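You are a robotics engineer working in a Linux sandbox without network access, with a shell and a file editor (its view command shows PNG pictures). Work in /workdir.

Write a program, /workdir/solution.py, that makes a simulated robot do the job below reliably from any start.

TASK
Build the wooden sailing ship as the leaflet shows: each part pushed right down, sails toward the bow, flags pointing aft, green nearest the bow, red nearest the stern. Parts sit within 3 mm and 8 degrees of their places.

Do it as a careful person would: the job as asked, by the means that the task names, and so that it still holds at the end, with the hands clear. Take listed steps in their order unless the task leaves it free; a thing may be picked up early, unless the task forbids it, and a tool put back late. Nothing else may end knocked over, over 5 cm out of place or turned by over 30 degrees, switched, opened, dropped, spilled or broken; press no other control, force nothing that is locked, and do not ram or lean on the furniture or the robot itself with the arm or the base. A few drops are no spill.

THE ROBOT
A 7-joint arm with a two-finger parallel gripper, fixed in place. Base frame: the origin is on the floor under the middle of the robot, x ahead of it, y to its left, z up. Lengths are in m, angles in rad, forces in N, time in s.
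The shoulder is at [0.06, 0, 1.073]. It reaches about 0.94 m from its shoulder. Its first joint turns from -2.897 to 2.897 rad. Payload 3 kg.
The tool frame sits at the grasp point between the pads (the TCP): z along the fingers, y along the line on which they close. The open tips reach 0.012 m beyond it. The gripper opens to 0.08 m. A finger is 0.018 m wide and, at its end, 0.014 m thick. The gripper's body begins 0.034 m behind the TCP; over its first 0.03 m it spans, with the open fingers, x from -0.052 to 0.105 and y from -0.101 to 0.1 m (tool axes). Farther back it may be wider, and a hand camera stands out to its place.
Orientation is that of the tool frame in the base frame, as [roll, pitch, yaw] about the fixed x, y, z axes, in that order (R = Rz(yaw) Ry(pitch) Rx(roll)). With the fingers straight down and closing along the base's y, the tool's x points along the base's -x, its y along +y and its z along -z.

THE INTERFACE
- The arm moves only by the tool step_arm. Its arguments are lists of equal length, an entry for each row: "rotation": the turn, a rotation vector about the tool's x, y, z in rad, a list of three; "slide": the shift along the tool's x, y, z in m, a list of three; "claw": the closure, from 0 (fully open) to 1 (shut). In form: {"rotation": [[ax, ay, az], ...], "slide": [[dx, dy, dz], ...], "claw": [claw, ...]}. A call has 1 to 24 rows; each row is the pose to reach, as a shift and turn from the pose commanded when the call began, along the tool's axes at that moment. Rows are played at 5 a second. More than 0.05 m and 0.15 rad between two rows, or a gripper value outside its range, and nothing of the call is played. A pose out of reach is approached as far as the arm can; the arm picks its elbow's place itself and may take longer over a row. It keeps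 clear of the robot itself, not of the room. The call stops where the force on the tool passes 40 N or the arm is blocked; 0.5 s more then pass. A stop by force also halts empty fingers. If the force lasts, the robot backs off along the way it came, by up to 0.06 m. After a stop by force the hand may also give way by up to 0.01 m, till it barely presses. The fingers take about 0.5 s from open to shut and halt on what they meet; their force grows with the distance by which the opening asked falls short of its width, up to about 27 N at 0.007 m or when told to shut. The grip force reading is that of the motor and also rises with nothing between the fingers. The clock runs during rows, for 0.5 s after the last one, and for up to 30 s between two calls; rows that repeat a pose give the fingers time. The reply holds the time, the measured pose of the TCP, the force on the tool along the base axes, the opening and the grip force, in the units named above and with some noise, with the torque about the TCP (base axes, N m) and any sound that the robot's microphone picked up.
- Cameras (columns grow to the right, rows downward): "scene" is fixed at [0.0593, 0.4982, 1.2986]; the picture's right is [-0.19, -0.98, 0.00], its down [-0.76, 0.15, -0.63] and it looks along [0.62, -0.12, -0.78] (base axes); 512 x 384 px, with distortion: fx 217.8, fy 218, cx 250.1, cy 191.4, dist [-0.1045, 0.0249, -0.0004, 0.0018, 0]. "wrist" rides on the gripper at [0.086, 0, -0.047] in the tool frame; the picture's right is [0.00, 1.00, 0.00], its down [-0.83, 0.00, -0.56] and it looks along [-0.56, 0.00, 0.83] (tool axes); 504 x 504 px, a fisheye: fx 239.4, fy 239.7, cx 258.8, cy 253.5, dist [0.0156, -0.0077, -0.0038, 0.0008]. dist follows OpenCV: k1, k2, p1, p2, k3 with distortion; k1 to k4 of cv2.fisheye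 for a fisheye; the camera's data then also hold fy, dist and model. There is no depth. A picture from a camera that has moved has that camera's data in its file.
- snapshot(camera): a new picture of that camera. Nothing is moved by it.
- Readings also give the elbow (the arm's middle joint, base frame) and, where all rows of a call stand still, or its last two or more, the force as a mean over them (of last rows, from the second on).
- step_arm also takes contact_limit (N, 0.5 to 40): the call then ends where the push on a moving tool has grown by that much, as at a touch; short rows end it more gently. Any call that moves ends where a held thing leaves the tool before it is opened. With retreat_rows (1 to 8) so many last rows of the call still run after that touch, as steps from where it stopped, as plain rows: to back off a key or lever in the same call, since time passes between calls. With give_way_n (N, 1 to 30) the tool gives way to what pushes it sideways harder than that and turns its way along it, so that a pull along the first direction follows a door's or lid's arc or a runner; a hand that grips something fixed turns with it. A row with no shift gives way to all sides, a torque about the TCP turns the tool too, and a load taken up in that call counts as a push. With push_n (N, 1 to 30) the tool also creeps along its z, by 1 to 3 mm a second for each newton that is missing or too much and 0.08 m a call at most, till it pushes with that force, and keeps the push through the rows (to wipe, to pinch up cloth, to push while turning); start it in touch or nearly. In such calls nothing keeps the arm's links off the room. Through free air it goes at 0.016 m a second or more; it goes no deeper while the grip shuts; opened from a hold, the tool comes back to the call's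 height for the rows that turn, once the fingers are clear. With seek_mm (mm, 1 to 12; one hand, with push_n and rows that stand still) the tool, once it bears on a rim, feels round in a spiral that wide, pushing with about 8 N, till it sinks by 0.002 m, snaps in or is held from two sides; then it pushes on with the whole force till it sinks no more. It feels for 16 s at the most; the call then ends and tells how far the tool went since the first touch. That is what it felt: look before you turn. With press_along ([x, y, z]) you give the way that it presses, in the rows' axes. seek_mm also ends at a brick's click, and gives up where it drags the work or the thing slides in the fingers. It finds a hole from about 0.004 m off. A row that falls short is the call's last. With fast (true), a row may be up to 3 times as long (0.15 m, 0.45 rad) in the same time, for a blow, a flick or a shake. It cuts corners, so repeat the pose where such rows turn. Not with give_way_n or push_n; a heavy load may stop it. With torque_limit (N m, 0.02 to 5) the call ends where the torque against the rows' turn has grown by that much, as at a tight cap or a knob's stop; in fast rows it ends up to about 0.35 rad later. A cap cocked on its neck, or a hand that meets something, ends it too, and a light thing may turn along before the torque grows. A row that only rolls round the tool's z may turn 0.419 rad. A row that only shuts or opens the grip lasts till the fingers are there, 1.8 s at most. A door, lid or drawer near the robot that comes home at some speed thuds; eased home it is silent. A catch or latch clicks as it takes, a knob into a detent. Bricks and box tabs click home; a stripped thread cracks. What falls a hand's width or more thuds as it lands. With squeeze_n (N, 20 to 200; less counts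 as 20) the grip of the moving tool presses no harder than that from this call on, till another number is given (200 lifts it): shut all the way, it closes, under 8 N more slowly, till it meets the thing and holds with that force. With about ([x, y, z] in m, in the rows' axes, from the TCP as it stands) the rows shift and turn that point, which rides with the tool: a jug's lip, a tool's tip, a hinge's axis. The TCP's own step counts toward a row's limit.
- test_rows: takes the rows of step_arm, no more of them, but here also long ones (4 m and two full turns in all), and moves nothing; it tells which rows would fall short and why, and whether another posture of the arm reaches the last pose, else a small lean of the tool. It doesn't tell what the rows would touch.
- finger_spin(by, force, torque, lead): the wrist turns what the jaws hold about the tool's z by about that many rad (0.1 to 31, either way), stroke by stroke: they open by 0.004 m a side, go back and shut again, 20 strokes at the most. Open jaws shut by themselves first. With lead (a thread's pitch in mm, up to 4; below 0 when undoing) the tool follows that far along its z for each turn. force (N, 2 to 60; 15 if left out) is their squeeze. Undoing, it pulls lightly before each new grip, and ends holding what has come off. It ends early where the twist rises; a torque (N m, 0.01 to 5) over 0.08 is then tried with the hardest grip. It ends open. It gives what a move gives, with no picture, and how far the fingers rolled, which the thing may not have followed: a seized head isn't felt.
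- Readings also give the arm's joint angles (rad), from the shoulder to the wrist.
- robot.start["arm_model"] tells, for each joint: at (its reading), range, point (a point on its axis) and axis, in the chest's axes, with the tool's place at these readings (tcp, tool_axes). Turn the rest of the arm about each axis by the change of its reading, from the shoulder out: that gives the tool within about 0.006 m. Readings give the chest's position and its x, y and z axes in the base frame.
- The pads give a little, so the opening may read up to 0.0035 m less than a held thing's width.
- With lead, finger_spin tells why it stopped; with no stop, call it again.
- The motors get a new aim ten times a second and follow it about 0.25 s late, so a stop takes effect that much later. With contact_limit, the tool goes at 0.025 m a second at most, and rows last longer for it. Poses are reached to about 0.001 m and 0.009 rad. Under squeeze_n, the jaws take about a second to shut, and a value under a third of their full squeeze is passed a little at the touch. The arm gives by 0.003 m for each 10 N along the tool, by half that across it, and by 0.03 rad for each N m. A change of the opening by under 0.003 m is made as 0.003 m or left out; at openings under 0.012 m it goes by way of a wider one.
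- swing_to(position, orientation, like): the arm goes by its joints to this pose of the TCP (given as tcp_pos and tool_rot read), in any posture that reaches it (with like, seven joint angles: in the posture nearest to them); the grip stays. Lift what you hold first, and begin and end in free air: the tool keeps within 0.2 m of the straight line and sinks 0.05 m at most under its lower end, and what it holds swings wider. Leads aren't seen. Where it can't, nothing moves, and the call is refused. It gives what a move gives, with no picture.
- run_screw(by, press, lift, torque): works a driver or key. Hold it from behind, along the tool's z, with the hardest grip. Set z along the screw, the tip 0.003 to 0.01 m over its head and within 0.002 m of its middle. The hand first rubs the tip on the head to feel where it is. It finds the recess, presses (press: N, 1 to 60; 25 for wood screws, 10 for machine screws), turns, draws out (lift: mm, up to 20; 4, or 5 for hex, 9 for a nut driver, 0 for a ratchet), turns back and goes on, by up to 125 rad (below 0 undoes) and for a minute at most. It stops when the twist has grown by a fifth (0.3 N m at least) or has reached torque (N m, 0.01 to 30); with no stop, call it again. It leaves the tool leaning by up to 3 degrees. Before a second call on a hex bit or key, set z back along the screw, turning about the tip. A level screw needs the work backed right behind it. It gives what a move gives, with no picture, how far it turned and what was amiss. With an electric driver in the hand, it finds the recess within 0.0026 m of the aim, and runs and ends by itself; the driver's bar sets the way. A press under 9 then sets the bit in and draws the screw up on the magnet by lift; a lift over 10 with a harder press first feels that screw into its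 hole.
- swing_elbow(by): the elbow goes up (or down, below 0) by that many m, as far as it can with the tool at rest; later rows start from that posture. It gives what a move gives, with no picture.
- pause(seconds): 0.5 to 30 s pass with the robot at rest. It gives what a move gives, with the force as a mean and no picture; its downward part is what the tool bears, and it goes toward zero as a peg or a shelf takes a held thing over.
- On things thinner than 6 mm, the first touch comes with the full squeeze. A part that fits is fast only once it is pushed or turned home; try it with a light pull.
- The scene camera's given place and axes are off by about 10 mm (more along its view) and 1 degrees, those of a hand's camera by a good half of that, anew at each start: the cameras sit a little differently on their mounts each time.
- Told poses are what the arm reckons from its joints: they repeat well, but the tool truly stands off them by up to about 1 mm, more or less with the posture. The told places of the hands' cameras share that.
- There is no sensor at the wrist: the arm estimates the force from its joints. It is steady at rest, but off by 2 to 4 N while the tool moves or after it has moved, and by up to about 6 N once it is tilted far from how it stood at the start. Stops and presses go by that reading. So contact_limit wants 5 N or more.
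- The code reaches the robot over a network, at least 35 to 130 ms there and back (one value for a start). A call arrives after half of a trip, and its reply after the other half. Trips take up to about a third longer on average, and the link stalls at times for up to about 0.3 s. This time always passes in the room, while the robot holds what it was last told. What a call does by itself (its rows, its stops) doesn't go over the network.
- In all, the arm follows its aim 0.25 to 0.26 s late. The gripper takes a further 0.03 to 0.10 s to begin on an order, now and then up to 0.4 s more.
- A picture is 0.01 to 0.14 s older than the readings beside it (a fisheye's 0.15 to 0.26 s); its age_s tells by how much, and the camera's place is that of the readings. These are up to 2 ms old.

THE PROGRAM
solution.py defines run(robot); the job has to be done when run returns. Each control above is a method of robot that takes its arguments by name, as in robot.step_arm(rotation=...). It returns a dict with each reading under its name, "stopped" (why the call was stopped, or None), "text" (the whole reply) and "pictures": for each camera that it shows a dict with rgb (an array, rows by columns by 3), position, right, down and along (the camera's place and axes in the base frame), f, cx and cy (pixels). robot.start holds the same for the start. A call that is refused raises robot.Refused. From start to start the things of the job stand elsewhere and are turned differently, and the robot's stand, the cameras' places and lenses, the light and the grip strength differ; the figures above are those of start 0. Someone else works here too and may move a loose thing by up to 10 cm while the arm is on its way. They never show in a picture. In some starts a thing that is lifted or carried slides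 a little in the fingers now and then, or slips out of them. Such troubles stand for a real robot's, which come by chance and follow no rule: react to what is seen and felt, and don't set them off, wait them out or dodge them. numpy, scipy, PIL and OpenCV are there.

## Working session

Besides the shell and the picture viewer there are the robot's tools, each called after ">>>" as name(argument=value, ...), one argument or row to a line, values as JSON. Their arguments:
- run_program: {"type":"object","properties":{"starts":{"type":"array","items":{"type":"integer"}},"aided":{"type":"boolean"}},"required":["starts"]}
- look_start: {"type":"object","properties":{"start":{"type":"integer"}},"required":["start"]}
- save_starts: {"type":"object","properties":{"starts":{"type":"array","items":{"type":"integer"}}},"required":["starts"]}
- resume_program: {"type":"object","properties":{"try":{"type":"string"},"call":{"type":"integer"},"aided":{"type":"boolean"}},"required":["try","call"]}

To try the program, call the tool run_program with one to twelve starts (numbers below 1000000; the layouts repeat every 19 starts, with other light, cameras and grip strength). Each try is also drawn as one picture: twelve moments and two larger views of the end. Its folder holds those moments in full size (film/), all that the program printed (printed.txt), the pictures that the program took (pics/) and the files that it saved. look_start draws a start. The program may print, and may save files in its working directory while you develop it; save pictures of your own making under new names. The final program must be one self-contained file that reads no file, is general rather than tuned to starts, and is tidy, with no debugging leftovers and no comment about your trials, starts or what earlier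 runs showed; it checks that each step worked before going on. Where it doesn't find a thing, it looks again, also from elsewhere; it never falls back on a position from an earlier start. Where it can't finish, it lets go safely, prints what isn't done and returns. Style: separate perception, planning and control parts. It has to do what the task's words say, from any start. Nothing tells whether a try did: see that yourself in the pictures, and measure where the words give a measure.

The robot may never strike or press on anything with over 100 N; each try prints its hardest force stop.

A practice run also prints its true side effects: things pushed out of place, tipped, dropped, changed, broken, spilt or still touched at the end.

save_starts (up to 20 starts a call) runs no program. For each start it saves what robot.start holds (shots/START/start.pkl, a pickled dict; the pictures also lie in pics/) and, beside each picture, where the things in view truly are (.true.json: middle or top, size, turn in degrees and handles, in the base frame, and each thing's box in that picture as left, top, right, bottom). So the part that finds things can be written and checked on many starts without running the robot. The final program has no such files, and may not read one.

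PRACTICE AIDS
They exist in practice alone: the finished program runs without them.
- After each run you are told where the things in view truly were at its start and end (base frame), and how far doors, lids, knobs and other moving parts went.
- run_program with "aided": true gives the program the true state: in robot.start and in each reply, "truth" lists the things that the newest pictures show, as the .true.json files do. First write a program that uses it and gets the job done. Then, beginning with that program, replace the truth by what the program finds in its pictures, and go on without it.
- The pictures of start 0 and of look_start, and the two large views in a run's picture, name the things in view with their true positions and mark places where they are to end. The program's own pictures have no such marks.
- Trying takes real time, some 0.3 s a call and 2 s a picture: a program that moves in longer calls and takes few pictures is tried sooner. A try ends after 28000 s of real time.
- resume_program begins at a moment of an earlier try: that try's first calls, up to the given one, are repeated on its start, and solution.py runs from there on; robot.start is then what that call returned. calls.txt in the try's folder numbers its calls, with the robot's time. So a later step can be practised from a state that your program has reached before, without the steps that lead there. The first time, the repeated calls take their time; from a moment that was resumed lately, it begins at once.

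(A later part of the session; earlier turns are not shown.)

```bash
cd /workdir && sed -n 1,520p solution.py
```

```text
import collections
import contextlib
import functools
import itertools

import cv2
import numpy as np
from scipy import ndimage
from scipy.spatial import ConvexHull, cKDTree
from scipy.spatial.transform import Rotation

# =============================================================================
# Geometry. Poses are 4 x 4 matrices, lengths are in metres.
# =============================================================================

MM = 1e-3
DEG = np.pi / 180
EX, EY, EZ = np.eye(3)
TOOL_DOWN = np.diag([-1.0, 1.0, -1.0])


def unit(v):
    v = np.asarray(v, float)
    return v / (np.linalg.norm(v, axis=-1, keepdims=True) + 1e-12)


def turn(vector):
    return Rotation.from_rotvec(vector).as_matrix()


def turn_vector(matrix):
    return Rotation.from_matrix(matrix).as_rotvec()


def pose(rotation=None, position=(0, 0, 0)):
    T = np.eye(4)
    if rotation is not None:
        T[:3, :3] = rotation
    T[:3, 3] = position
    return T


def inverse(T):
    return np.linalg.inv(T)


def apply(T, points):
    return np.asarray(points) @ T[:3, :3].T + T[:3, 3]


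def shifted(T, offset):
    return pose(T[:3, :3], T[:3, 3] + offset)


def nudged(T, twist, pivot=None):
    """T shifted by twist[:3] and turned by twist[3:] about pivot, all in the outer frame."""
    pivot = T[:3, 3] if pivot is None else pivot
    R = turn(twist[3:])
    return pose(R @ T[:3, :3], R @ (T[:3, 3] - pivot) + pivot + twist[:3])


def gap(A, B):
    """Distance and angle between two poses."""
    return np.linalg.norm(A[:3, 3] - B[:3, 3]), np.linalg.norm(turn_vector(A[:3, :3].T @ B[:3, :3]))


def between(A, B, share):
    spin = turn_vector(B[:3, :3] @ A[:3, :3].T)
    return nudged(A, share * np.r_[B[:3, 3] - A[:3, 3], spin])


def heading(v):
    return np.arctan2(v[1], v[0])


def level(angle):
    return np.array([np.cos(angle), np.sin(angle), 0.0])


def angle_between(a, b):
    return np.arccos(np.clip(np.sum(unit(a) * unit(b), axis=-1), -1, 1))


def ramp(value, good, bad):
    """A cost that is 0 up to the good value and 1 at the bad one."""
    return np.maximum((value - good) / (bad - good), 0) ** 2


def thinned(points, spacing):
    return points[np.unique(np.round(points / spacing), axis=0, return_index=True)[1]]


def aligning(a, b):
    """The smallest rotation that takes direction a to direction b."""
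    axis = np.cross(unit(a), unit(b))
    if np.linalg.norm(axis) < 1e-8:
        axis = np.cross(a, EY if abs(unit(a)[1]) < 0.9 else EX)
    return turn(unit(axis) * angle_between(a, b))


# =============================================================================
# Shapes: every thing is a union of convex solids
# =============================================================================

class Solid:
    """A convex solid, lofted through rings of corner points that are given in mm."""

    def __init__(self, rings, material, outlined=True, mark=False):
        rings = np.asarray(rings, float) * MM
        self.material, self.outlined, self.mark = material, outlined, mark
        self.corners = rings.reshape(-1, 3)
        index = np.arange(len(self.corners)).reshape(rings.shape[:2])
        following = np.roll(index, -1, 1)
        sides = np.stack([index[:-1], following[:-1], following[1:], index[1:]], -1).reshape(-1, 4)
        self.faces = [index[0], index[-1], *sides]
        normals, middles = [], []
        for face in self.faces:
            ring = self.corners[face] - self.corners[face].mean(0)
            normal = unit(np.cross(ring, np.roll(ring, -1, 0)).sum(0) / MM ** 2)
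            middles.append(self.corners[face].mean(0))
            normals.append(normal * np.sign(normal @ (middles[-1] - self.corners.mean(0))))
        self.normals = np.array(normals)
        self.offsets = np.sum(self.normals * middles, 1)

    def edges(self):
        """Both ends of each edge and the normals of its two faces."""
        faces_of = {}
        for k, face in enumerate(self.faces):
            for ends in zip(face, np.roll(face, -1)):
                faces_of.setdefault(tuple(sorted(ends)), []).append(k)
        return [(*self.corners[list(ends)], *self.normals[faces]) for ends, faces in faces_of.items()]

    def wire(self):
        """Points along all edges."""
        return np.concatenate([np.linspace(a, b, int(np.linalg.norm(b - a) / 0.01) + 2) for a, b, _, _ in self.edges()])

    def skin(self, spacing, rng):
        """Points spread over the surface, and their normals."""
        points, normals = [], []
        for face, normal in zip(self.faces, self.normals):
            first, *others = self.corners[face]
            for b, c in zip(others, others[1:]):
                count = int(np.linalg.norm(np.cross(b - first, c - first)) / 2 / spacing ** 2 + rng.random())
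                uv = (rng.random(2) + np.outer(np.arange(count), (0.7548777, 0.5698403))) % 1
                uv = np.where(uv.sum(1, keepdims=True) > 1, 1 - uv, uv)
                points.append(first + uv @ np.array([b - first, c - first]))
                normals.append(np.tile(normal, (count, 1)))
        return np.concatenate(points), np.concatenate(normals)


def rectangle(x0, x1, y0, y1, z):
    return [(x0, y0, z), (x1, y0, z), (x1, y1, z), (x0, y1, z)]


def extents(*given):
    """Pairs of ends, from pairs of ends or widths about zero."""
    return np.array([e if np.ndim(e) else (-e / 2, e / 2) for e in given], float)


def box(x, y, z, material, **options):
    (x0, x1), (y0, y1), (z0, z1) = extents(x, y, z)
    return Solid([rectangle(x0, x1, y0, y1, z0), rectangle(x0, x1, y0, y1, z1)], material, **options)


def peg(x, y, widths, heights, material, **options):
    """An upright square bar with these widths at these heights."""
    rings = [rectangle(x - w / 2, x + w / 2, y - w / 2, y + w / 2, z) for w, z in zip(widths, heights)]
    return Solid(rings, material, **options)


def rod(a, b, radius, material, end_radius=None, sides=12, **options):
    axis = unit(np.subtract(b, a))
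    u = unit(np.cross(axis, EX if abs(axis[0]) < 0.9 else EY))
    angles = np.arange(sides) * 2 * np.pi / sides
    circle = (np.outer(np.cos(angles), u) + np.outer(np.sin(angles), np.cross(axis, u))) * (1 + 1.6 / sides ** 2)
    return Solid([a + radius * circle, b + (end_radius or radius) * circle], material, **options)


def mirrored(half, z):
    """A level ring from its port half."""
    return [(x, y, z) for x, y in half] + [(x, -y, z) for x, y in half[::-1] if y > 0]


class Shape:
    """Solids with points along their edges and on their surface.

    Marks (holes, windows) are only seen and hide nothing; hems are further lines that show as edges;
    tips are further points that stand out of the solids.
    """

    def __init__(self, solids, spacing=1.5 * MM, hems=(), tips=()):
        self.solids, self.spacing = solids, spacing
        bulk = [s for s in solids if not s.mark]
        self.normals = np.concatenate([s.normals for s in bulk]).astype(np.float32)
        self.offsets = np.concatenate([s.offsets for s in bulk]).astype(np.float32)
        self.firsts = np.cumsum([0] + [len(s.offsets) for s in bulk[:-1]])
        self.corners = np.concatenate([s.corners for s in bulk] + [np.reshape(tips, (-1, 3)) * MM])
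        self.outmost = self.corners[ConvexHull(self.corners).vertices]
        self.middle, self.size = (self.corners.min(0) + self.corners.max(0)) / 2, np.ptp(self.corners, axis=0)
        self.radius = np.linalg.norm(self.corners - self.middle, axis=1).max()
        self._sample_edges(hems)
        self._sample_skin()

    def _sample_edges(self, hems):
        edges = [edge for solid in self.solids if solid.outlined for edge in solid.edges()]
        edges += [(a, b, EZ, -EZ) for hem in hems for a, b in itertools.pairwise(np.array(hem) * MM)]
        rows = []
        for a, b, left, right in edges:
            length = np.linalg.norm(b - a)
            if length > 0.8 * MM:
                count = max(1, int(length / self.spacing + 0.37))
                rows += [(a + (b - a) * (k + 0.5) / count, unit(b - a), left, right) for k in range(count)]
        rows = np.array(rows).reshape(-1, 4, 3)
        self.edge_points, self.edge_tangents, self.edge_left, self.edge_right = rows.transpose(1, 0, 2)
        self.edge_sharp = np.sum(self.edge_left * self.edge_right, 1) < 0.6

    def _sample_skin(self):
        rng = np.random.default_rng(0)
        skins = [s.skin(self.spacing, rng) for s in self.solids]
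        points, normals = (np.concatenate(x) for x in zip(*skins))
        materials = np.repeat([s.material for s in self.solids], [len(p) for p, _ in skins])
        outside = self.clearance(points + 0.1 * MM * normals) > 0
        for solid in self.solids:
            if solid.mark:
                under = (points @ solid.normals.T - solid.offsets).max(1) < 0.3 * MM
                outside &= ~under | (materials == solid.material)
        order = rng.permutation(np.flatnonzero(outside))
        self.skin_points, self.skin_normals, self.skin_materials = points[order], normals[order], materials[order]

    def rough(self):
        """Corners, edges and skin, thinned out to points about 3 mm apart."""
        return thinned(np.concatenate([self.corners, self.edge_points, self.skin_points]), 3 * MM)

    def clearance(self, points):
        """A lower bound of each point's distance to the shape; negative inside."""
        heights = self.normals @ points.astype(np.float32).T - self.offsets[:, None]
        return np.maximum.reduceat(heights, self.firsts).min(0)

    def hides(self, eye, points, grow=0.0):
        """Whether the shape, grown by so much, stands between the eye and each point."""
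        rays = eye - points
        share = np.clip(np.sum((self.middle - points) * rays, 1) / np.sum(rays * rays, 1), 0, 1)
        near = np.linalg.norm(points + share[:, None] * rays - self.middle, axis=1) < self.radius + 2 * abs(grow)
        hidden = np.zeros(len(points), bool)
        if near.any():
            start = self.normals @ points[near].astype(np.float32).T - self.offsets[:, None] - np.float32(grow)
            rate = self.normals @ rays[near].astype(np.float32).T
            rate[rate == 0] = 1e-9
            crossing = -start / rate
            enter = np.maximum.reduceat(np.where(rate < 0, crossing, 0), self.firsts)
            leave = np.minimum.reduceat(np.where(rate > 0, crossing, 1), self.firsts)
            hidden[near] = (np.maximum(enter, 0) < np.minimum(leave, 1)).any(0)
        return hidden


class Body:
    """A shape at a pose."""

    def __init__(self, shape, at):
        self.shape, self.pose = shape, at

    @property
    def middle(self):
        return apply(self.pose, self.shape.middle)

    @property
    def skin(self):
        return apply(self.pose, self.shape.skin_points)

    @property
    def lowest(self):
        return apply(self.pose, self.shape.outmost)[:, 2].min()

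    def clearance(self, points):
        return self.shape.clearance(apply(inverse(self.pose), points))

    def hides(self, eye, points, grow=0.0):
        back = inverse(self.pose)
        return self.shape.hides(apply(back, eye), apply(back, points), grow)


# =============================================================================
# The kit and the hand (mm). A part's origin is the foot of its socket or tenon, its x points to the bow.
# =============================================================================

BENCH, PINE, TEAK, CLOTH, DARK, YELLOW, RED, GREEN, GREY = range(9)
BENCH_Z = 0.74
DECK = 70
MAST_X = (100, 0, -95)
RAIL = [(-191.3, 35.1), (-150, 41.4), (-95, 46.3), (-20, 48.7), (50, 47.6), (100, 42.6), (140, 33.5), (170, 20), (202, 1.5)]


def stud(x, y, foot, top, material=TEAK):
    """The kit's square peg with its bevelled end."""
    return peg(x, y, (8, 8, 5.7), (foot, top - 2, top), material)


def hole(x, width, z):
    return peg(x, 0, (width, width), (z - 0.05, z + 0.05), DARK, mark=True)


def hull_shape():
    deck = np.array(mirrored(RAIL, DECK)) * (0.995, 0.98, 1)
    plank = deck - 0.5 * EZ
    solids = [Solid([deck * (0.85, 0.4, 0.3), deck * (0.97, 0.93, 0.65), plank], DARK, outlined=False),
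              Solid([plank, deck], PINE, outlined=False),
              box((-126, 136), 86, (0, 12), DARK, outlined=False),
              box((-110, 120), 30, (12, 25), DARK, outlined=False),
              rod((165, 0, 71.5), (245.5, 0, 97.7), 4, TEAK, 2.6)]
    solids += [stud(x, y, DECK, DECK + 8) for x, y in ((-170, 0), (-138, 0), (-58, 0), (-38, 0), (52, 24), (52, -24))]
    solids += [hole(x, 8.2, DECK) for x in MAST_X]
    rail = mirrored(RAIL, DECK + 1.4)
    return Shape(solids, 3 * MM, [rail + rail[:1]])


def cabin_shape():
    return Shape([box(56, 53.6, (0, 26.6), GREY), box(59.6, 57.5, (26.6, 30), TEAK), stud(12, 0, 30, 38)], 2 * MM)


def boat_shape():
    rim = np.array(mirrored([(-29.3, 0), (-20.7, 8.5), (-9, 11.3), (9, 11.3), (20.7, 8.5), (29.3, 0)], 17))
    well = rim * (0.84, 0.72, 1)
    thwarts = [box((x - 2.1, x + 2.1), 15.4, (17, 17.4), PINE, mark=True) for x in (-11, 0, 11)]
    return Shape([Solid([rim * (0.8, 0.58, 0), rim - 1.5 * EZ, rim * (0.98, 0.95, 1)], TEAK),
                  Solid([well - 0.05 * EZ, well + 0.05 * EZ], GREY, mark=True, outlined=False), *thwarts])


def helm_shape():
    spokes = 9.5 * np.exp(1j * np.arange(9) * np.pi / 4)
    wheel = [rod((0, a.real, 25.4 + a.imag), (0, b.real, 25.4 + b.imag), 1.2, YELLOW, sides=4, outlined=False)
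             for a, b in [*itertools.pairwise(spokes), *zip(1.26 * spokes[:4], 1.26 * spokes[4:8])]]
    rim = [(0, 10.5 * np.sin(a), 25.4 + 10.5 * np.cos(a)) for a in np.linspace(-2.4, 2.4, 13)]
    return Shape([box(15.7, 15.7, (0, 13.9), DARK), *wheel], MM, [rim])


def cannon_shape():
    return Shape([box(16.2, 21.5, (0, 11.6), DARK), rod((0, 10.4, 15.7), (0, -20, 17.8), 4.1, YELLOW, 3.5)], MM)


def mast_shape(length):
    collar = length - 26
    return Shape([peg(0, 0, (5.7, 8, 8), (0, 2, 14.5), TEAK), rod((0, 0, 14.5), (0, 0, 17), 7.6, DARK),
                  rod((0, 0, 17), (0, 0, collar - 4), 5.9, TEAK), rod((0, 0, collar - 4), (0, 0, collar), 7.6, DARK),
                  stud(0, 0, collar, length)])


def topmast_shape():
    return Shape([rod((0, 0, 0), (0, 0, 17.9), 13.6, DARK, sides=16), rod((0, 0, 17.9), (0, 0, 58), 5.4, TEAK),
                  rod((0, 0, 58), (0, 0, 62), 7.4, DARK), stud(0, 0, 62, 87)])


def sail_shape(yard, head, foot, drop):
    def cloth(down, across):
        belly = (1 - across ** 2) * (20 * down - 16.8 * down ** 2)
        return 12.1 + 11.5 * down - 5.9 * down ** 2 + belly, across * (head + down * (foot - head)), 6 - down * (6 + drop)

    solids = [box((-16.9, 7.9), 17.8, (0, 12), TEAK), hole(0, 8.8, 12), hole(0, 8.8, 0),
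              rod((11, -yard, 7), (11, yard, 7), 2.95, TEAK)]
    for (top, low), (left, right) in itertools.product(((0, 0.45), (0.45, 0.98)), ((-0.98, -0.4), (-0.4, 0.4), (0.4, 0.98))):
        patch = np.array([cloth(top, left), cloth(top, right), cloth(low, right), cloth(low, left)])
        solids.append(Solid([patch - 0.4 * EX, patch + 0.4 * EX], CLOTH, outlined=False))
    side = (0.08, 0.3, 0.55, 0.8)
    hem = [cloth(d, -1) for d in side] + [cloth(1, a) for a in np.linspace(-1, 1, 7)] + [cloth(d, 1) for d in side[::-1]]
    return Shape(solids, 2 * MM, [hem], [(14.5, -foot, -drop), (14.5, foot, -drop)])


def flag_shape(colour):
    pennant = Solid([[(-1, y, 19), (-1, y, 35.6), (-27.2, y, 27.5)] for y in (-0.4, 0.4)], colour)
    return Shape([box(14.7, 14.7, (0, 15.7), colour), rod((0, 0, 15.7), (0, 0, 35.8), 1.6, GREY, sides=8), pennant], MM)


def sail_rack_shape(seat):
    posts = [box((x - 6.8, x + 6.8), 13.6, (11, seat), PINE) for x in (-55, 0, 55)]
    pins = [peg(x, 0, (7.2, 7.2, 5.2), (seat, seat + 8, seat + 10), PINE) for x in (-55, 0, 55)]
    return Shape([box((-80, 88), 59.5, (0, 11), PINE), *posts, *pins], 3 * MM)


def mast_rack_shape():
    return Shape([box(149.8, 49.7, (0, 21.5), PINE)], 3 * MM)


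def leaflet_shape():
    """The leaflet with its stand; its origin is the middle of its foot, and it leans back along y."""
    return Shape([Solid([rectangle(-225, 225, -4, 180, 0), rectangle(-225, 225, 156, 180, 298)], GREY)], 10 * MM)


def finger_shape():
    """The finger on the tool's +y side; the face of its pad is at y = 0."""
    return Shape([box(17.8, (0, 13.6), (-8, 11), DARK),
                  Solid([rectangle(-9, 9, 7, 14, -6.5), rectangle(-10.5, 10.5, 15, 25.5, -23)], GREY),
                  box(21, (10, 25.5), (-36, -23), GREY)])


def palm_shape():
    """The gripper's body, its camera and the wrist's last link."""
    return Shape([Solid([rectangle(-21, 21, -102, 102, -34), rectangle(-32, 32, -104, 104, -108)], GREY),
                  box((-53, -25), 38, (-82, -44), DARK), box((70, 106), 40, (-84, -60), DARK),
                  Solid([rectangle(70, 106, -20, 20, -60), rectangle(78, 97, -20, 20, -47)], DARK),
                  Solid([rectangle(74, 80, -8, 8, -62), rectangle(25, 80, -8, 8, -100)], DARK),
                  rod((0, 0, -108), (0, 0, -165), 46, GREY), box(66, (-95, 98), (-152, -108), GREY)], 10 * MM)


FINGER = finger_shape()
PALM = palm_shape()
PALM_FRONT = Shape(PALM.solids[:1], 20 * MM)


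def fingers_at(tool, opening):
    return [Body(FINGER, tool @ pose(turn(EZ * side)) @ pose(None, EY * opening / 2)) for side in (0, np.pi)]


class Kind:
    """A kind of thing, of which the kit has count.

    alike: turns about its z, in degrees, after which it looks much the same.
    pinches: boxes whose faces the pads can hold, each with the axes along which they may close.
    ends: further such boxes, which do only to shift the part.
    flaps: such boxes at its foot, by which it can be rolled over when it lies upside down.
    centre: its centre of mass in mm, where that is not the middle of its surface.
    slots: for what stays on the bench, the kinds that it holds and their places in mm.
    """

    def __init__(self, name, shape, count, alike=(), pinches=(), ends=(), flaps=(), centre=None, slots=None):
        self.name, self.shape, self.count, self.alike = name, shape, count, alike
        self.pinches, self.ends, self.flaps, self.slots = pinches, ends, flaps, slots
        self.centre = shape.skin_points.mean(0) if centre is None else np.multiply(centre, MM)
        self.rests = self.resting_poses() if slots is None else [(np.eye(4), 1.0)]

    def holds(self, other):
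        return any(kind is other for kind, _ in self.slots or ())

    def resting_poses(self):
        """The poses in which it stays on a level top at z = 0, each with the tilt that would topple it."""
        rests = []
        for *outward, offset in ConvexHull(self.shape.outmost).equations:
            if all(T[2, :3] @ outward > -0.998 for T, _ in rests):
                T = pose(aligning(outward, -EZ), -offset * EZ)
                corners, (x, y, height) = apply(T, self.shape.outmost), apply(T, self.centre)
                support = ConvexHull(corners[corners[:, 2] < 0.7 * MM, :2], qhull_options="QJ")
                margin = -(support.equations @ (x, y, 1)).max()
                if margin > 0:
                    rests.append((shifted(T, (-x, -y, 0)), np.arctan2(margin, height)))
        return rests


def sail_kind(name, yard, head, foot, drop, centre):
    """It is held by its hub, or at need by the ends of its yard or by its cloth."""
    ends = [((8, 14), sorted((side * head, side * yard)), (4, 10), "xz") for side in (-1, 1)]
    return Kind(name, sail_shape(yard, head, foot, drop), 3, (), [((-16.9, 7.9), 17.8, (0, 12), "y")], ends,
                [((18.5, 24.5), 24, (-0.53 * drop - 8, -0.53 * drop + 8), "x")], centre)


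def shaft_holds(thickness, *middles):
    return [(*sizes, (z - 15, z + 15), axis) for z in middles for sizes, axis in (((5, thickness), "y"), ((thickness, 5), "x"))]


QUARTERS, ROUND = (90, 180, 270), (-30, 30)
CABIN = Kind("cabin", cabin_shape(), 1, QUARTERS, [(59.6, 57.5, (19, 30), "xy"), (56, 53.6, (0, 30), "z")])
BOAT = Kind("lifeboat", boat_shape(), 1, (), [(18, 22.6, (8, 17), "y")],
            [(36, 13, (0, 17), "z"), (30, 21, (2, 17), "y"), (58, 7, (10, 17), "x")])
HELM = Kind("helm", helm_shape(), 1, (90,), [(15.7, 15.7, (0, 13.9), "xy")], [(7, 24, (19, 31), "y"), (3, 18, (20, 35), "x")])
CANNON = Kind("cannon", cannon_shape(), 2, (180,), [(16.2, 21.5, (0, 11.6), "xy")], [(8, (-20, 10.7), (11, 21), "y"), (8, (-12, 10), (12, 19), "x")])
SHORT_MAST = Kind("short mast", mast_shape(112), 2, ROUND, [(8, 8, (86, 110), "xy")], shaft_holds(11.8, 33, 62))
LONG_MAST = Kind("long mast", mast_shape(132), 1, ROUND, [(8, 8, (106, 130), "xy")], shaft_holds(11.8, 33, 72))
LARGE_SAIL = sail_kind("large sail", 63.8, 55, 61.8, 38.2, (4.8, 0, 2.5))
TOPMAST = Kind("topmast", topmast_shape(), 3, ROUND, [(8, 8, (62, 85), "xy")], shaft_holds(10.8, 41), centre=(0, 0, 27))
SMALL_SAIL = sail_kind("small sail", 47.8, 40.3, 45.4, 29.3, (2.9, 0, 4.2))
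FLAGS = [Kind(f"{name} flag", flag_shape(colour), 1, QUARTERS, [(14.7, 14.7, (0, 15.7), "xy")], [((-9, 2), 3.4, (21, 35), "y")])
         for name, colour in (("green", GREEN), ("yellow", YELLOW), ("red", RED))]
PARTS = [CABIN, BOAT, HELM, CANNON, SHORT_MAST, LONG_MAST, LARGE_SAIL, TOPMAST, SMALL_SAIL, *FLAGS]
SAILS, MASTS = [LARGE_SAIL, SMALL_SAIL], [SHORT_MAST, LONG_MAST]
HULL = Kind("hull", hull_shape(), 1, slots=[])
LEAFLET = Kind("leaflet", leaflet_shape(), 1, slots=[])
RACKS = [Kind("mast rack", mast_rack_shape(), 1, slots=[(k, (x, 0, 7)) for k in MASTS for x in (-50, 0, 50)]),
         *(Kind(f"rack of the {k.name}s", sail_rack_shape(seat), 1, (180,), slots=[(k, (x, 0, seat)) for x in (-55, 0, 55)])
           for k, seat in ((LARGE_SAIL, 58.9), (SMALL_SAIL, 48.9)))]
SIBLINGS = {a: b for pair in (MASTS, SAILS, RACKS[1:]) for a, b in itertools.permutations(pair)}


def lying_spar(kind, at):
    return kind in (*MASTS, TOPMAST) and abs(at[2, 2]) < 0.7


def racked(thing):
    return thing.kind in MASTS + SAILS and thing.pose[2, 2] > 0.98


class Thing(Body):
    """A thing of the kit, where it is believed to be."""

    def __init__(self, kind, at):
        super().__init__(kind.shape, at)
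        self.kind, self.merit = kind, 0.0


class Seat:
    """A part's place on the hull or on the part in another seat (mm), and the turns (degrees) in which it may sit there.

    depth is the way that it slides from the first touch until it is right down.
    """

    def __init__(self, kind, where, place, turns, depth, base=None):
        self.kind, self.name, self.depth, self.base = kind, f"{kind.name} {where}".strip(), depth * MM, base
        self.place = np.multiply(place, MM) + (base.place if base else 0)
        self.poses = [pose(turn(EZ * angle * DEG), self.place) for angle in turns]


def leaflet_steps():
    """The seats in the order of the leaflet's steps; within a step the order is free."""
    any_turn, stations = (0, *QUARTERS), ("at the bow", "in the middle", "at the stern")
    cabin = Seat(CABIN, "", (-154, 0, DECK), (0,), 8)
    masts = [Seat(kind, where, (x, 0, DECK - 15), any_turn, 15)
             for kind, where, x in zip((SHORT_MAST, LONG_MAST, SHORT_MAST), stations, MAST_X)]
    collars = [mast.kind.shape.size[2] / MM - 26 for mast in masts]
    topmasts = [Seat(TOPMAST, where, (0, 0, z + 12), any_turn, 14, mast) for where, z, mast in zip(stations, collars, masts)]
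    return [[cabin],
            [Seat(BOAT, "", (-48, 0, DECK), (0, 180), 8), Seat(HELM, "", (12, 0, 30), (0, 180), 8, cabin)],
            [Seat(CANNON, "to starboard", (52, -24, DECK), (0,), 8), Seat(CANNON, "to port", (52, 24, DECK), (180,), 8)],
```

```bash
cd /workdir && sed -n 520,1010p solution.py
```

```text
            [Seat(CANNON, "to starboard", (52, -24, DECK), (0,), 8), Seat(CANNON, "to port", (52, 24, DECK), (180,), 8)],
            masts,
            [Seat(LARGE_SAIL, where, (0, 0, z), (0,), 26, mast) for where, z, mast in zip(stations, collars, masts)],
            topmasts,
            [Seat(SMALL_SAIL, where, (0, 0, 62), (0,), 25, topmast) for where, topmast in zip(stations, topmasts)],
            [Seat(flag, "", (0, 0, 74), (0,), 13, topmast) for flag, topmast in zip(FLAGS, topmasts)]]


STEPS = leaflet_steps()


# =============================================================================
# Perception: pictures
# =============================================================================

# Per material: ranges of log brightness against the bench, of hue in degrees and of saturation.
TONES = {BENCH: ((-0.5, 9), (-999, 999), (-9, 0.085)), PINE: ((-1.5, 9), (45, 69), (0.22, 0.9)),
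         TEAK: ((-9, 9), (28, 60), (0.17, 9)), CLOTH: ((-1.3, 9), (57, 85), (0.09, 0.32)),
         DARK: ((-9, -0.7), (-999, 999), (-9, 0.35)), YELLOW: ((-9, 9), (64, 88), (0.3, 9)),
         RED: ((-9, 9), (-12, 16), (0.17, 9)), GREEN: ((-9, 9), (125, 215), (0.12, 9))}
TONE_BLUR = (0.35, 8, 0.06)


def material_map(rgb):
    """For each pixel, how well it fits each material (0 to 255), whatever the light and the colour cast."""
    logs = np.log(rgb + 6)
    glaring = (rgb > 245).any(2) & (rgb > 215).all(2)
    pale = ~glaring & (logs[..., 2] > np.percentile(logs[::4, ::4, 2], 93) - 0.45)
    tone = cv2.transform(logs, np.array([[1 / 3, 1 / 3, 1 / 3], [1, -1, 0], [0, 1, -1]]))
    light, warm, green = cv2.split(tone - np.median(tone[pale][::7], 0))
    saturation = np.hypot(warm, green) * ~glaring
    plain = ((saturation < 0.05) & (light > -0.8)).astype(np.float32)
    light -= cv2.blur(plain * light, (41, 41)) / (cv2.blur(plain, (41, 41)) + 0.03)
    measures = light, (np.degrees(np.arctan2(green, warm)) + 90) % 360 - 90, saturation
    fits = np.empty(light.shape + (len(TONES),), np.uint8)
    for material, ranges in TONES.items():
        margins = [np.minimum(m - low, high - m) / blur for m, (low, high), blur in zip(measures, ranges, TONE_BLUR)]
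        fits[..., material] = 255 * np.clip(np.minimum.reduce(margins) + 0.5, 0, 1)
    return fits


def camera_pose(picture):
    axes = np.array([picture["right"], picture["down"], picture["along"]], float).T
    return pose(Rotation.from_matrix(axes).as_matrix(), picture["position"])


class View:
    """A picture of the hand's fisheye camera, with the tool's pose and opening at that moment."""

    mount_error = np.eye(4)

    def __init__(self, picture, tool, opening):
        self.told, self.tool, self.opening = camera_pose(picture), tool, opening
        self.focal = np.array([picture["f"], picture["fy"]], np.float32)
        self.centre = np.array([picture["cx"], picture["cy"]], np.float32)
        self.dist = np.array(picture["dist"], np.float32)
        self.rgb = np.asarray(picture["rgb"])
        self.hand = fingers_at(tool, opening) + [Body(PALM_FRONT, tool)]
        self._mask_made_for = None

    @property
    def camera(self):
        return self.told @ View.mount_error

    @property
    def eye(self):
        return self.camera[:3, 3]

    @property
    @functools.lru_cache(8)
    def smooth(self):
        return cv2.GaussianBlur(self.rgb.astype(np.float32), (0, 0), 0.55)

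    def materials(self):
        return material_map(self.smooth)

    def lens(self):
        """The pixels inside the lens's circle."""
        inside = np.zeros(self.rgb.shape[:2], np.uint8)
        cv2.circle(inside, np.round(self.centre).astype(int), int(1.05 * self.focal[0]), 1, -1)
        return np.pad(inside[4:-4, 4:-4], 4) > 0

    @property
    def mask(self):
        """The pixels that show the room rather than the hand."""
        if self._mask_made_for is not View.mount_error:
            hand = cv2.dilate(self.covered_by(self.hand).astype(np.uint8), np.ones((5, 5)))
            self._mask, self._mask_made_for = self.lens & (hand == 0), View.mount_error
        return self._mask

    @property
    def bare(self):
        """The pixels that surely show the bare bench."""
        return self.mask & (cv2.erode(np.ascontiguousarray(self.materials[..., BENCH]), np.ones((3, 3))) > 150)

    def covered_by(self, bodies):
        """The pixels in which the bodies appear."""
        covered = np.zeros(self.rgb.shape[:2], np.uint8)
        for body in bodies:
            for solid in body.shape.solids:
                local = apply(inverse(self.camera) @ body.pose, solid.wire)
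                local = local[local[:, 2] > 0.1 * np.linalg.norm(local, axis=1)]
                if len(local) > 2:
                    ring = local[cv2.convexHull((local[:, :2] / local[:, 2:]).astype(np.float32), returnPoints=False)[:, 0]]
                    fine = np.linspace(ring, np.roll(ring, -1, 0), 8, endpoint=False, axis=1).reshape(-1, 3)
                    cv2.fillPoly(covered, [np.round(self.pixels(fine) * 8).astype(np.int32)], 1, shift=3)
        return covered > 0

    def pixels(self, local):
        """Pixel of points that are given in the camera's own frame."""
        radius = np.sqrt(local[..., 0] ** 2 + local[..., 1] ** 2) + 1e-9
        angle = np.arctan2(radius, local[..., 2])
        square, k = angle * angle, self.dist
        scale = angle * (1 + square * (k[0] + square * (k[1] + square * (k[2] + square * k[3])))) / radius
        return local[..., :2] * scale[..., None] * self.focal + self.centre

    def project(self, points):
        return self.pixels(apply(inverse(self.camera).astype(points.dtype), points))

    def index(self, points):
        """Rows and columns of the pixels at which points appear."""
        pixels = (self.project(points) + 0.5).astype(np.int32)
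        return pixels[..., 1].clip(0, self.rgb.shape[0] - 1), pixels[..., 0].clip(0, self.rgb.shape[1] - 1)

    def shows(self, points):
        """Whether points are inside the picture and not behind the hand."""
        at = self.index(points)
        shown = self.mask[at]
        close = np.flatnonzero(~shown & self.lens[at] & (np.linalg.norm(points - self.eye, axis=1) < 0.16))
        for body in self.hand if len(close) else ():
            close = close[~body.hides(self.eye, points[close], 0.8 * MM)]
        shown[close] = True
        return shown


def sample(image, pixels):
    """Values of an image between its pixels; zero outside of it."""
    flat = pixels.reshape(-1, 2).astype(np.float32)
    padded = np.resize(flat, (len(flat) // 1024 + 1, 1024, 2))
    values = cv2.remap(image, padded, None, cv2.INTER_LINEAR)
    return values.reshape((-1,) + image.shape[2:])[:len(flat)].reshape(pixels.shape[:-1] + image.shape[2:])


# =============================================================================
# Perception: fitting shapes to the edges in pictures
# =============================================================================

def visible_edges(view, body, others):
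    """Points and tangents, in the body's frame, of the edges that the view should show."""
    shape, eye = body.shape, view.camera[:3, 3]
    own_eye = apply(inverse(body.pose), eye)
    rays = unit(own_eye - shape.edge_points)
    left, right = np.sum(shape.edge_left * rays, 1), np.sum(shape.edge_right * rays, 1)
    keep = np.flatnonzero(((left > 0) != (right > 0)) | (shape.edge_sharp & (np.minimum(left, right) > 0.25)))
    outward = unit(shape.edge_left[keep] + shape.edge_right[keep])
    lifted = shape.edge_points[keep] + 0.3 * MM * rays[keep] + 0.02 * MM * outward
    keep = keep[~shape.hides(own_eye, lifted, -0.05 * MM)]
    keep = keep[view.shows(apply(body.pose, shape.edge_points[keep]))]
    for other in others:
        if other is not body and len(keep):
            keep = keep[~other.hides(eye, apply(body.pose, shape.edge_points[keep]), 0.5 * MM)]
    return shape.edge_points[keep], shape.edge_tangents[keep]


class EdgeMatch:
    """Model edge points in one view, each with the picture's edges that lie across it within reach pixels."""

    def __init__(self, view, body, others, reach, edges=visible_edges):
        self.view, self.body = view, body
        self.points, self.tangents = edges(view, body, others)
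        start = view.project(apply(body.pose, self.points))
        along = view.project(apply(body.pose, self.points + MM * self.tangents)) - start
        lengths = np.linalg.norm(along, axis=1)
        along = unit(along)
        self.across = along[:, ::-1] * (1, -1)
        self.origin = np.sum(start * self.across, 1)
        steps = np.arange(-reach - 1.0, reach + 1.1, 0.5)
        line = start[:, None] + steps[:, None] * self.across[:, None]
        profile = sum(sample(view.smooth, line + k * along[:, None]) for k in (-0.9, 0, 0.9)) / 3
        slope = np.linalg.norm(profile[:, 2:] - profile[:, :-2], axis=2)
        shade = np.linalg.norm(profile[:, 2:] + profile[:, :-2], axis=2).mean(1, keepdims=True) / 2
        before, here, after = slope[:, :-2], slope[:, 1:-1], slope[:, 2:]
        peak = (here > before) & (here >= after)
        self.places = steps[2:-2] + 0.25 * np.where(peak, (after - before) / (2 * here - before - after + 1e-6), 0)
        contrast = here / (0.06 * shade + 3.0)
        self.strength = peak * contrast ** 4 / (1 + contrast ** 4) * contrast ** 0.3
        self.weight = np.minimum(lengths * body.shape.spacing / MM / 3, 1)

    def terms(self, tolerance):
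        """World points, pixels per metre of their motion, offsets to the matched edges, and weights."""
        world = apply(self.body.pose, self.points)
        pixels = self.view.project(world[:, None] + 0.1 * MM * np.eye(4)[:, 1:])
        across = np.sum(pixels * self.across[:, None], 2)
        offsets = self.places + (self.origin - across[:, 0])[:, None]
        merit = self.strength / (1 + (offsets / tolerance) ** 2) ** 2
        best = np.arange(len(world)), merit.argmax(1)
        return world, (across[:, 1:] - across[:, :1]) / (0.1 * MM), offsets[best], np.minimum(merit[best], 1) * self.weight

    def support(self):
        """How much of the model's outline the picture confirms, and how much was in view."""
        return self.terms(1.2)[3].sum(), self.weight.sum()


def twist_jacobian(world, gradient, pivot):
    return np.concatenate([gradient, np.cross(world - pivot, gradient)], 1)


def fit(body, views, others, reaches, spread, frame=None, edges=visible_edges):
    """Moves the body onto its edges in the views and returns the share of its outline that is confirmed.

    spread tells how far the pose may be off: three shifts and three turns in the frame, by default at the body's middle.
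    """
    first, frame = body.pose, pose(None, body.middle) if frame is None else frame
    basis = np.kron(np.eye(2), frame[:3, :3])
    stiffness = basis @ np.diag(1 / np.square(spread)) @ basis.T
    drift = np.zeros(6)
    for reach in reaches:
        matches = [EdgeMatch(view, body, others, reach, edges) for view in views]
        for tolerance in (reach, 0.7 * reach, 0.5 * reach):
            world, gradient, offset, weight = (np.concatenate(x) for x in zip(*[m.terms(tolerance) for m in matches]))
            J = twist_jacobian(world, gradient, frame[:3, 3] + drift[:3])
            drift += np.linalg.solve((J.T * weight) @ J + stiffness, (J.T * weight) @ offset - stiffness @ drift)
            body.pose = nudged(first, drift, frame[:3, 3])
    confirmed, seen = np.sum([m.support() for m in matches], 0)
    return confirmed / (seen + 3)


def calibrate(hull, views, others=()):
    """Finds how the camera truly sits on the hand, from views of the hull that differ in turn and tilt."""
    damping = np.diag(1 / np.square([0.02] * 3 + [0.05] * 3 + [0.01] * 3 + [0.02] * 3))
    standing = np.diag(1 / np.square([np.inf, np.inf, 0.1 * MM, 0.01 * DEG, 0.01 * DEG] + [np.inf] * 7))
    for reach in (9, 7, 5, 4, 3, 2, 2):
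        matches = [EdgeMatch(view, hull, others, reach) for view in views]
        for tolerance in (reach, 0.7 * reach, 0.5 * reach):
            amiss = np.r_[0, 0, hull.pose[2, 3] - BENCH_Z, np.cross(EZ, hull.pose[:3, 2]), np.zeros(6)]
            normal, rhs = damping + standing, -standing @ amiss
            for match in matches:
                world, gradient, offset, weight = match.terms(tolerance)
                camera = match.view.camera
                by_mount = -twist_jacobian(apply(inverse(camera), world), gradient @ camera[:3, :3], 0)
                J = np.concatenate([twist_jacobian(world, gradient, hull.pose[:3, 3]), by_mount], 1)
                normal += (J.T * weight) @ J
                rhs += (J.T * weight) @ offset
            step = np.linalg.solve(normal, rhs)
            hull.pose = nudged(hull.pose, step[:6])
            View.mount_error = View.mount_error @ pose(turn(step[9:]), step[6:9])
    confirmed, seen = np.sum([m.support() for m in matches], 0)
    return confirmed / seen


# =============================================================================
# Perception: finding the kit's things
# =============================================================================

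class Volume:
    """A box of space above the bench, in cells.

    evidence[m] tells how well each cell fits material m in the views; evidence[BENCH] how likely it is filled at all.
    """

    CELL = 3 * MM

    def __init__(self, bench, low, high, views, screens):
        """low and high are corners in the bench's frame; screens are bodies known to block the sight."""
        self.frame = bench @ pose(None, low) @ np.diag([self.CELL] * 3 + [1]) @ pose(None, (0.5, 0.5, 0.5))
        self.unframe = np.linalg.inv(self.frame)
        self.counts = np.ceil(np.subtract(high, low) / self.CELL).astype(int)
        self.evidence = np.zeros((len(TONES), *self.counts), np.uint8)
        sights = [(view, view.bare, view.mask & ~view.covered_by(screens)) for view in views]
        nx, ny, nz = self.counts - 1
        for x, y in itertools.product(range(1, nx, 16), range(1, ny, 16)):
            self.fill(np.mgrid[x:min(x + 16, nx), y:min(y + 16, ny), :nz].reshape(3, -1).T, sights)
        before_floor = self.evidence[:, :, :max(0, int((0.03 - low[1]) / self.CELL))]
        before_floor[BENCH] = np.minimum(before_floor[BENCH], np.delete(before_floor, [BENCH, DARK], 0).max(0) | 1)

    def fill(self, cells, sights):
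        """Drops the cells through which two views see the bare bench, and rates the others."""
        points = apply(self.frame, cells).astype(np.float32)
        middle = points.mean(0)
        sights = sorted(sights, key=lambda s: np.linalg.norm(s[0].eye - middle))
        sights = list(itertools.islice((s for s in sights if s[0].mask[s[0].index(points[::397])].any()), 10))
        doubts, left = np.zeros(len(points), np.uint8), np.arange(len(points))
        for view, bare, _ in sights:
            doubts[left] += bare[view.index(points[left])]
            left = left[doubts[left] < 2]
        points = points[left]
        total, weight = np.zeros((len(left), len(TONES)), np.float32), np.full(len(left), 0.2, np.float32)
        for view, _, clear in sights:
            at = view.index(points)
            near = clear[at] / np.float32(np.sum((view.eye - middle) ** 2) / 0.05)
            total += near[:, None] * view.materials[at]
            weight += near
        total /= weight[:, None]
        total[:, BENCH] = np.clip(255 - 2 * total[:, BENCH], 2, 255)
        self.evidence[(slice(None), *cells[left].T)] = total.T / (1 + doubts[left])

    def cells_with(self, material, least):
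        cells = np.flatnonzero(self.evidence[material] > 255 * least)
        return apply(self.frame, np.transpose(np.unravel_index(cells, self.counts)))

    def look_up(self, poses, points, materials):
        """The evidence (0 to 255) for the materials at the points, for each of the poses."""
        poses = (self.unframe @ poses)[:, :3].astype(np.float32)
        poses[:, :, 3] += 0.5
        points = np.c_[points, np.ones(len(points))].T.astype(np.float32)
        found = []
        for some in np.array_split(poses, len(poses) * points.size // 100000 + 1):
            flat = materials.astype(np.int32)
            for axis, count in enumerate(self.counts.tolist()):
                flat = flat * count + (some[:, axis] @ points).clip(0, count - 1).astype(np.int32)
            found.append(self.evidence.take(flat))
        return np.concatenate(found)

    def erase(self, body, margin=CELL):
        """Takes out the cells that the body accounts for."""
        ends = apply(self.unframe @ body.pose, body.shape.corners)
        low, high = (np.maximum(e, 0).astype(int) for e in (ends.min(0) - margin / self.CELL, ends.max(0) + margin / self.CELL + 2))
        cells = np.argwhere(self.evidence[(BENCH, *map(slice, low, high))]) + low
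        self.evidence[(slice(None), *cells[body.clearance(apply(self.frame, cells)) < margin].T)] = 0


@functools.cache
def probes(shape, count):
    """Points to test a pose with, and what to find there: the materials under the skin, and air beyond the edges."""
    shares = np.sqrt(np.bincount(shape.skin_materials, minlength=GREY)[:GREY] / len(shape.skin_materials))
    shares[shares < 0.25] = 0
    picks = [np.flatnonzero(shape.skin_materials == m)[:int(count * share / shares.sum())] for m, share in enumerate(shares)]
    picks = np.concatenate(picks)
    outward = unit(shape.edge_left + shape.edge_right + 0.3 * unit(shape.edge_points - shape.middle))
    around = np.random.default_rng(0).permutation(shape.edge_points + 7 * MM * outward)
    around = around[shape.clearance(around) > 4 * MM][:count]
    return (np.r_[shape.skin_points[picks] - MM * shape.skin_normals[picks], around],
            np.r_[shape.skin_materials[picks], np.full(len(around), BENCH)])


def likeness(volume, shape, poses, count):
    """How well the volume shows the shape at each of the poses."""
    points, materials = probes(shape, count)
    groups = (materials[:, None] == np.unique(materials)).astype(np.float32)
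    crowded, *each = (volume.look_up(poses, points, materials) @ (groups / groups.sum(0) / 255)).T
    sunk = BENCH_Z - (poses[:, 2, :3] @ shape.outmost.T).min(1) - poses[:, 2, 3]
    return np.exp(np.log(np.add(each, 0.02)).mean(0)) * abs(1 - crowded) ** 1.5 * np.clip(1.5 - sunk / (6 * MM), 0.05, 1)


def by_tilt(rests):
    """The rests in groups that are tilted alike."""
    groups = collections.defaultdict(list)
    for T, margin in rests:
        groups[round(T[2, 2], 1)].append((T, margin))
    return groups.values()


def scatter(volume, kind, rests, rng, tries, loosely):
    """Random poses that put the kind's most telling material on cells that show it: in these rests, or loosely so."""
    shape = kind.shape
    material = max(set(shape.skin_materials) - {GREY}, key=lambda m: (m > DARK or m == CLOTH, np.sum(shape.skin_materials == m)))
    cells = volume.cells_with(material, 0.4)
    if not len(cells):
        return np.eye(4)[None]
    odds = np.array([margin * (len(rests) if T[2, 2] > 0.99 else 1) + 0.03 for T, margin in rests])
    poses = rng.choice([T for T, _ in rests], tries, p=odds / odds.sum())
    if loosely:
        poses[:, :3] = turn(rng.normal(0, (0.15, 0.4, 0), (tries, 3))) @ poses[:, :3]
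    poses[:, :3] = turn(np.outer(rng.uniform(0, 2 * np.pi, tries), EZ)) @ poses[:, :3]
    anchors = rng.choice(shape.skin_points[shape.skin_materials == material], tries)
    anchors = (poses[:, :3, :3] @ anchors[..., None])[..., 0] + poses[:, :3, 3]
    cells = cells[np.argsort(cells[:, 2])]
    first, last = (np.searchsorted(cells[:, 2], BENCH_Z + anchors[:, 2] + z) for z in (-4 * MM, 0.09 if loosely else 4 * MM))
    chosen = cells[np.minimum(first + (rng.random(tries) ** 2 * (last - first)).astype(int), len(cells) - 1)]
    poses[:, :3, 3] += chosen - anchors
    if not loosely:
        poses[:, 2, 3] += BENCH_Z + anchors[:, 2] - chosen[:, 2]
    return poses


def propose(volume, kind, rests, rng, count, loosely):
    """The likeliest poses of a kind, bred from random ones."""
    shape = kind.shape
    poses = scatter(volume, kind, rests, rng, 60000 if len(rests) == len(kind.rests) else 15000, loosely)
    scores = likeness(volume, shape, poses, 30)
    play = 1.0 if loosely else 0.0
    for keep, brood, step in ((40, 25, 6), (20, 25, 5), (10, 30, 4), (6, 40, 3), (4, 40, 2), (2, 60, 1.2)):
        poses = np.repeat(poses[distinct(shape, poses, scores, keep * count)], brood, 0)
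        twists = rng.normal(size=(len(poses), 6)) * (1, 1, play, play, play, 1) * step * MM * np.repeat([1, 1.5 / shape.radius], 3)
        twists *= rng.random(twists.shape) < 0.6
        twists[::brood] = 0
        middles = poses[:, :3, :3] @ shape.middle + poses[:, :3, 3]
        poses[:, :3, :3] = turn(twists[:, 3:]) @ poses[:, :3, :3]
        poses[:, :3, 3] = middles + twists[:, :3] - poses[:, :3, :3] @ shape.middle
        scores = likeness(volume, shape, poses, 80 if step > 3 else 200)
    return [poses[k] for k in distinct(shape, poses, scores, count) if scores[k] > 0.12]


def distinct(shape, poses, scores, count):
    """The indices of the best poses: no two alike, and only a few at any one place."""
    order = np.argsort(-scores)[:4000]
    middles = (poses[order, :3, :3] @ shape.middle + poses[order, :3, 3]).T.astype(np.float32)
    turns = poses[order, :3, :3].reshape(-1, 9).astype(np.float32)
    merit, chosen = scores[order] + 1e-6, []
    while len(chosen) < count and merit.any():
        best = merit.argmax()
        chosen.append(order[best])
        apart = np.sqrt(np.square(middles - middles[:, best, None]).sum(0))
        merit[apart < max(15 * MM, 0.6 * shape.radius)] *= 0.3 ** (1 / count ** 0.9)
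        merit[(apart < 6 * MM) & (turns @ turns[best] > 2.85)] = 0
    return chosen


def nearest_views(views, point, count):
    showing = [view for view in views if view.mask[view.index(point)]]
    return sorted(showing, key=lambda view: np.linalg.norm(view.eye - point))[:count]


def neighbours(body, bodies, reach=0.06):
    """The other bodies that are near enough to hide a part of this one."""
    return [b for b in bodies if b is not body and b.clearance(body.middle[None])[0] < body.shape.radius + reach]


def colour_match(body, views, others):
    """How well the pixels that should show the body fit its materials."""
    shape = body.shape
    picks = np.flatnonzero(shape.skin_materials != GREY)[:250]
    points, normals = apply(body.pose, shape.skin_points[picks]), shape.skin_normals[picks] @ body.pose[:3, :3].T
    matched = shown = 0
    for view in views:
        facing = np.sum(normals * unit(view.eye - points), 1)
        seen = np.flatnonzero((facing > 0.2) & view.shows(points))
        for screen in (body, *others):
            seen = seen[~screen.hides(view.eye, points[seen] + 0.3 * MM * normals[seen])]
        matched += facing[seen] @ view.materials[(*view.index(points[seen]), shape.skin_materials[picks[seen]])] / 255
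        shown += facing[seen].sum()
    return matched / (shown + 5)


def settle(thing, views, others, reaches=(5, 3, 2), spread=(4 * MM,) * 3 + (0.15,) * 3, frame=None):
    """Fits the thing to the views and rates the result."""
    others = neighbours(thing, others)
    if thing.kind.slots is not None:
        thing.pose, spread = upright(thing.pose), np.multiply(spread, (1, 1, 0.01, 0.001, 0.001, 1))
    support = fit(thing, views, others, reaches, spread, frame) if views else 0
    thing.merit = support * np.sqrt(colour_match(thing, views, others))
    return thing


def look_alikes(thing):
    """The poses in which the thing looks much the same: turned about its z and, for a fallen mast, end for end."""
    ends = [thing.pose]
    if thing.kind in MASTS and not racked(thing):
        ends.append(thing.pose @ pose(turn(EY * np.pi), EZ * (thing.shape.size[2] - 12 * MM)))
    return [at @ pose(turn(EZ * angle * DEG)) for at in ends for angle in (0, *thing.kind.alike)]


def best_variant(thing, views, others, rng=None, shakes=0):
    """The best fit among the poses in which the thing looks much the same and some random starts around it."""
    others = [other for other in others if other is not thing]
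    best = max((settle(Thing(thing.kind, at), views, others) for at in look_alikes(thing)), key=lambda t: t.merit)
    for _ in range(shakes):
        levers = np.sqrt(np.sum(best.shape.size ** 2) - best.shape.size ** 2) / 2
        twist = np.r_[rng.normal(0, 2.5 * MM, 3), best.pose[:3, :3] @ rng.normal(0, np.minimum(4 * MM / levers, 0.3))]
        shaken = settle(Thing(thing.kind, nudged(best.pose, twist, best.middle)), views, others)
        best = max(best, shaken, key=lambda t: t.merit)
    return best


def overlap(a, b):
    """The larger share of either body's skin that lies inside the other or on it."""
    if np.linalg.norm(a.middle - b.middle) > a.shape.radius + b.shape.radius:
        return 0.0
    return max(np.mean(x.clearance(apply(y.pose, y.shape.skin_points[:300])) < 0.5 * MM) for x, y in ((a, b), (b, a)))


def fits_in(thing, others):
    """Whether the thing rests on something and sinks into nothing, apart from a rack's slot."""
    height = thing.lowest - BENCH_Z
    if height < -8 * MM:
        return False
    if height > 10 * MM and thing.kind not in SAILS:
        if all(other.kind is LEAFLET or other.clearance(thing.skin[:300]).min() > 6 * MM for other in others):
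            return False
    return all(overlap(thing, other) < (0.3 if thing.kind.holds(other.kind) or other.kind.holds(thing.kind) else 0.12) for other in others)


def slot_pose(place, angle):
    return pose(turn(EZ * angle * DEG), np.multiply(place, MM))


def slot_candidates(things, kinds):
    """Parts that may sit in the slots of these things, and racks in whose slots these things may sit."""
    parts = [Thing(kind, rack.pose @ slot_pose(place, angle)) for rack in things
```

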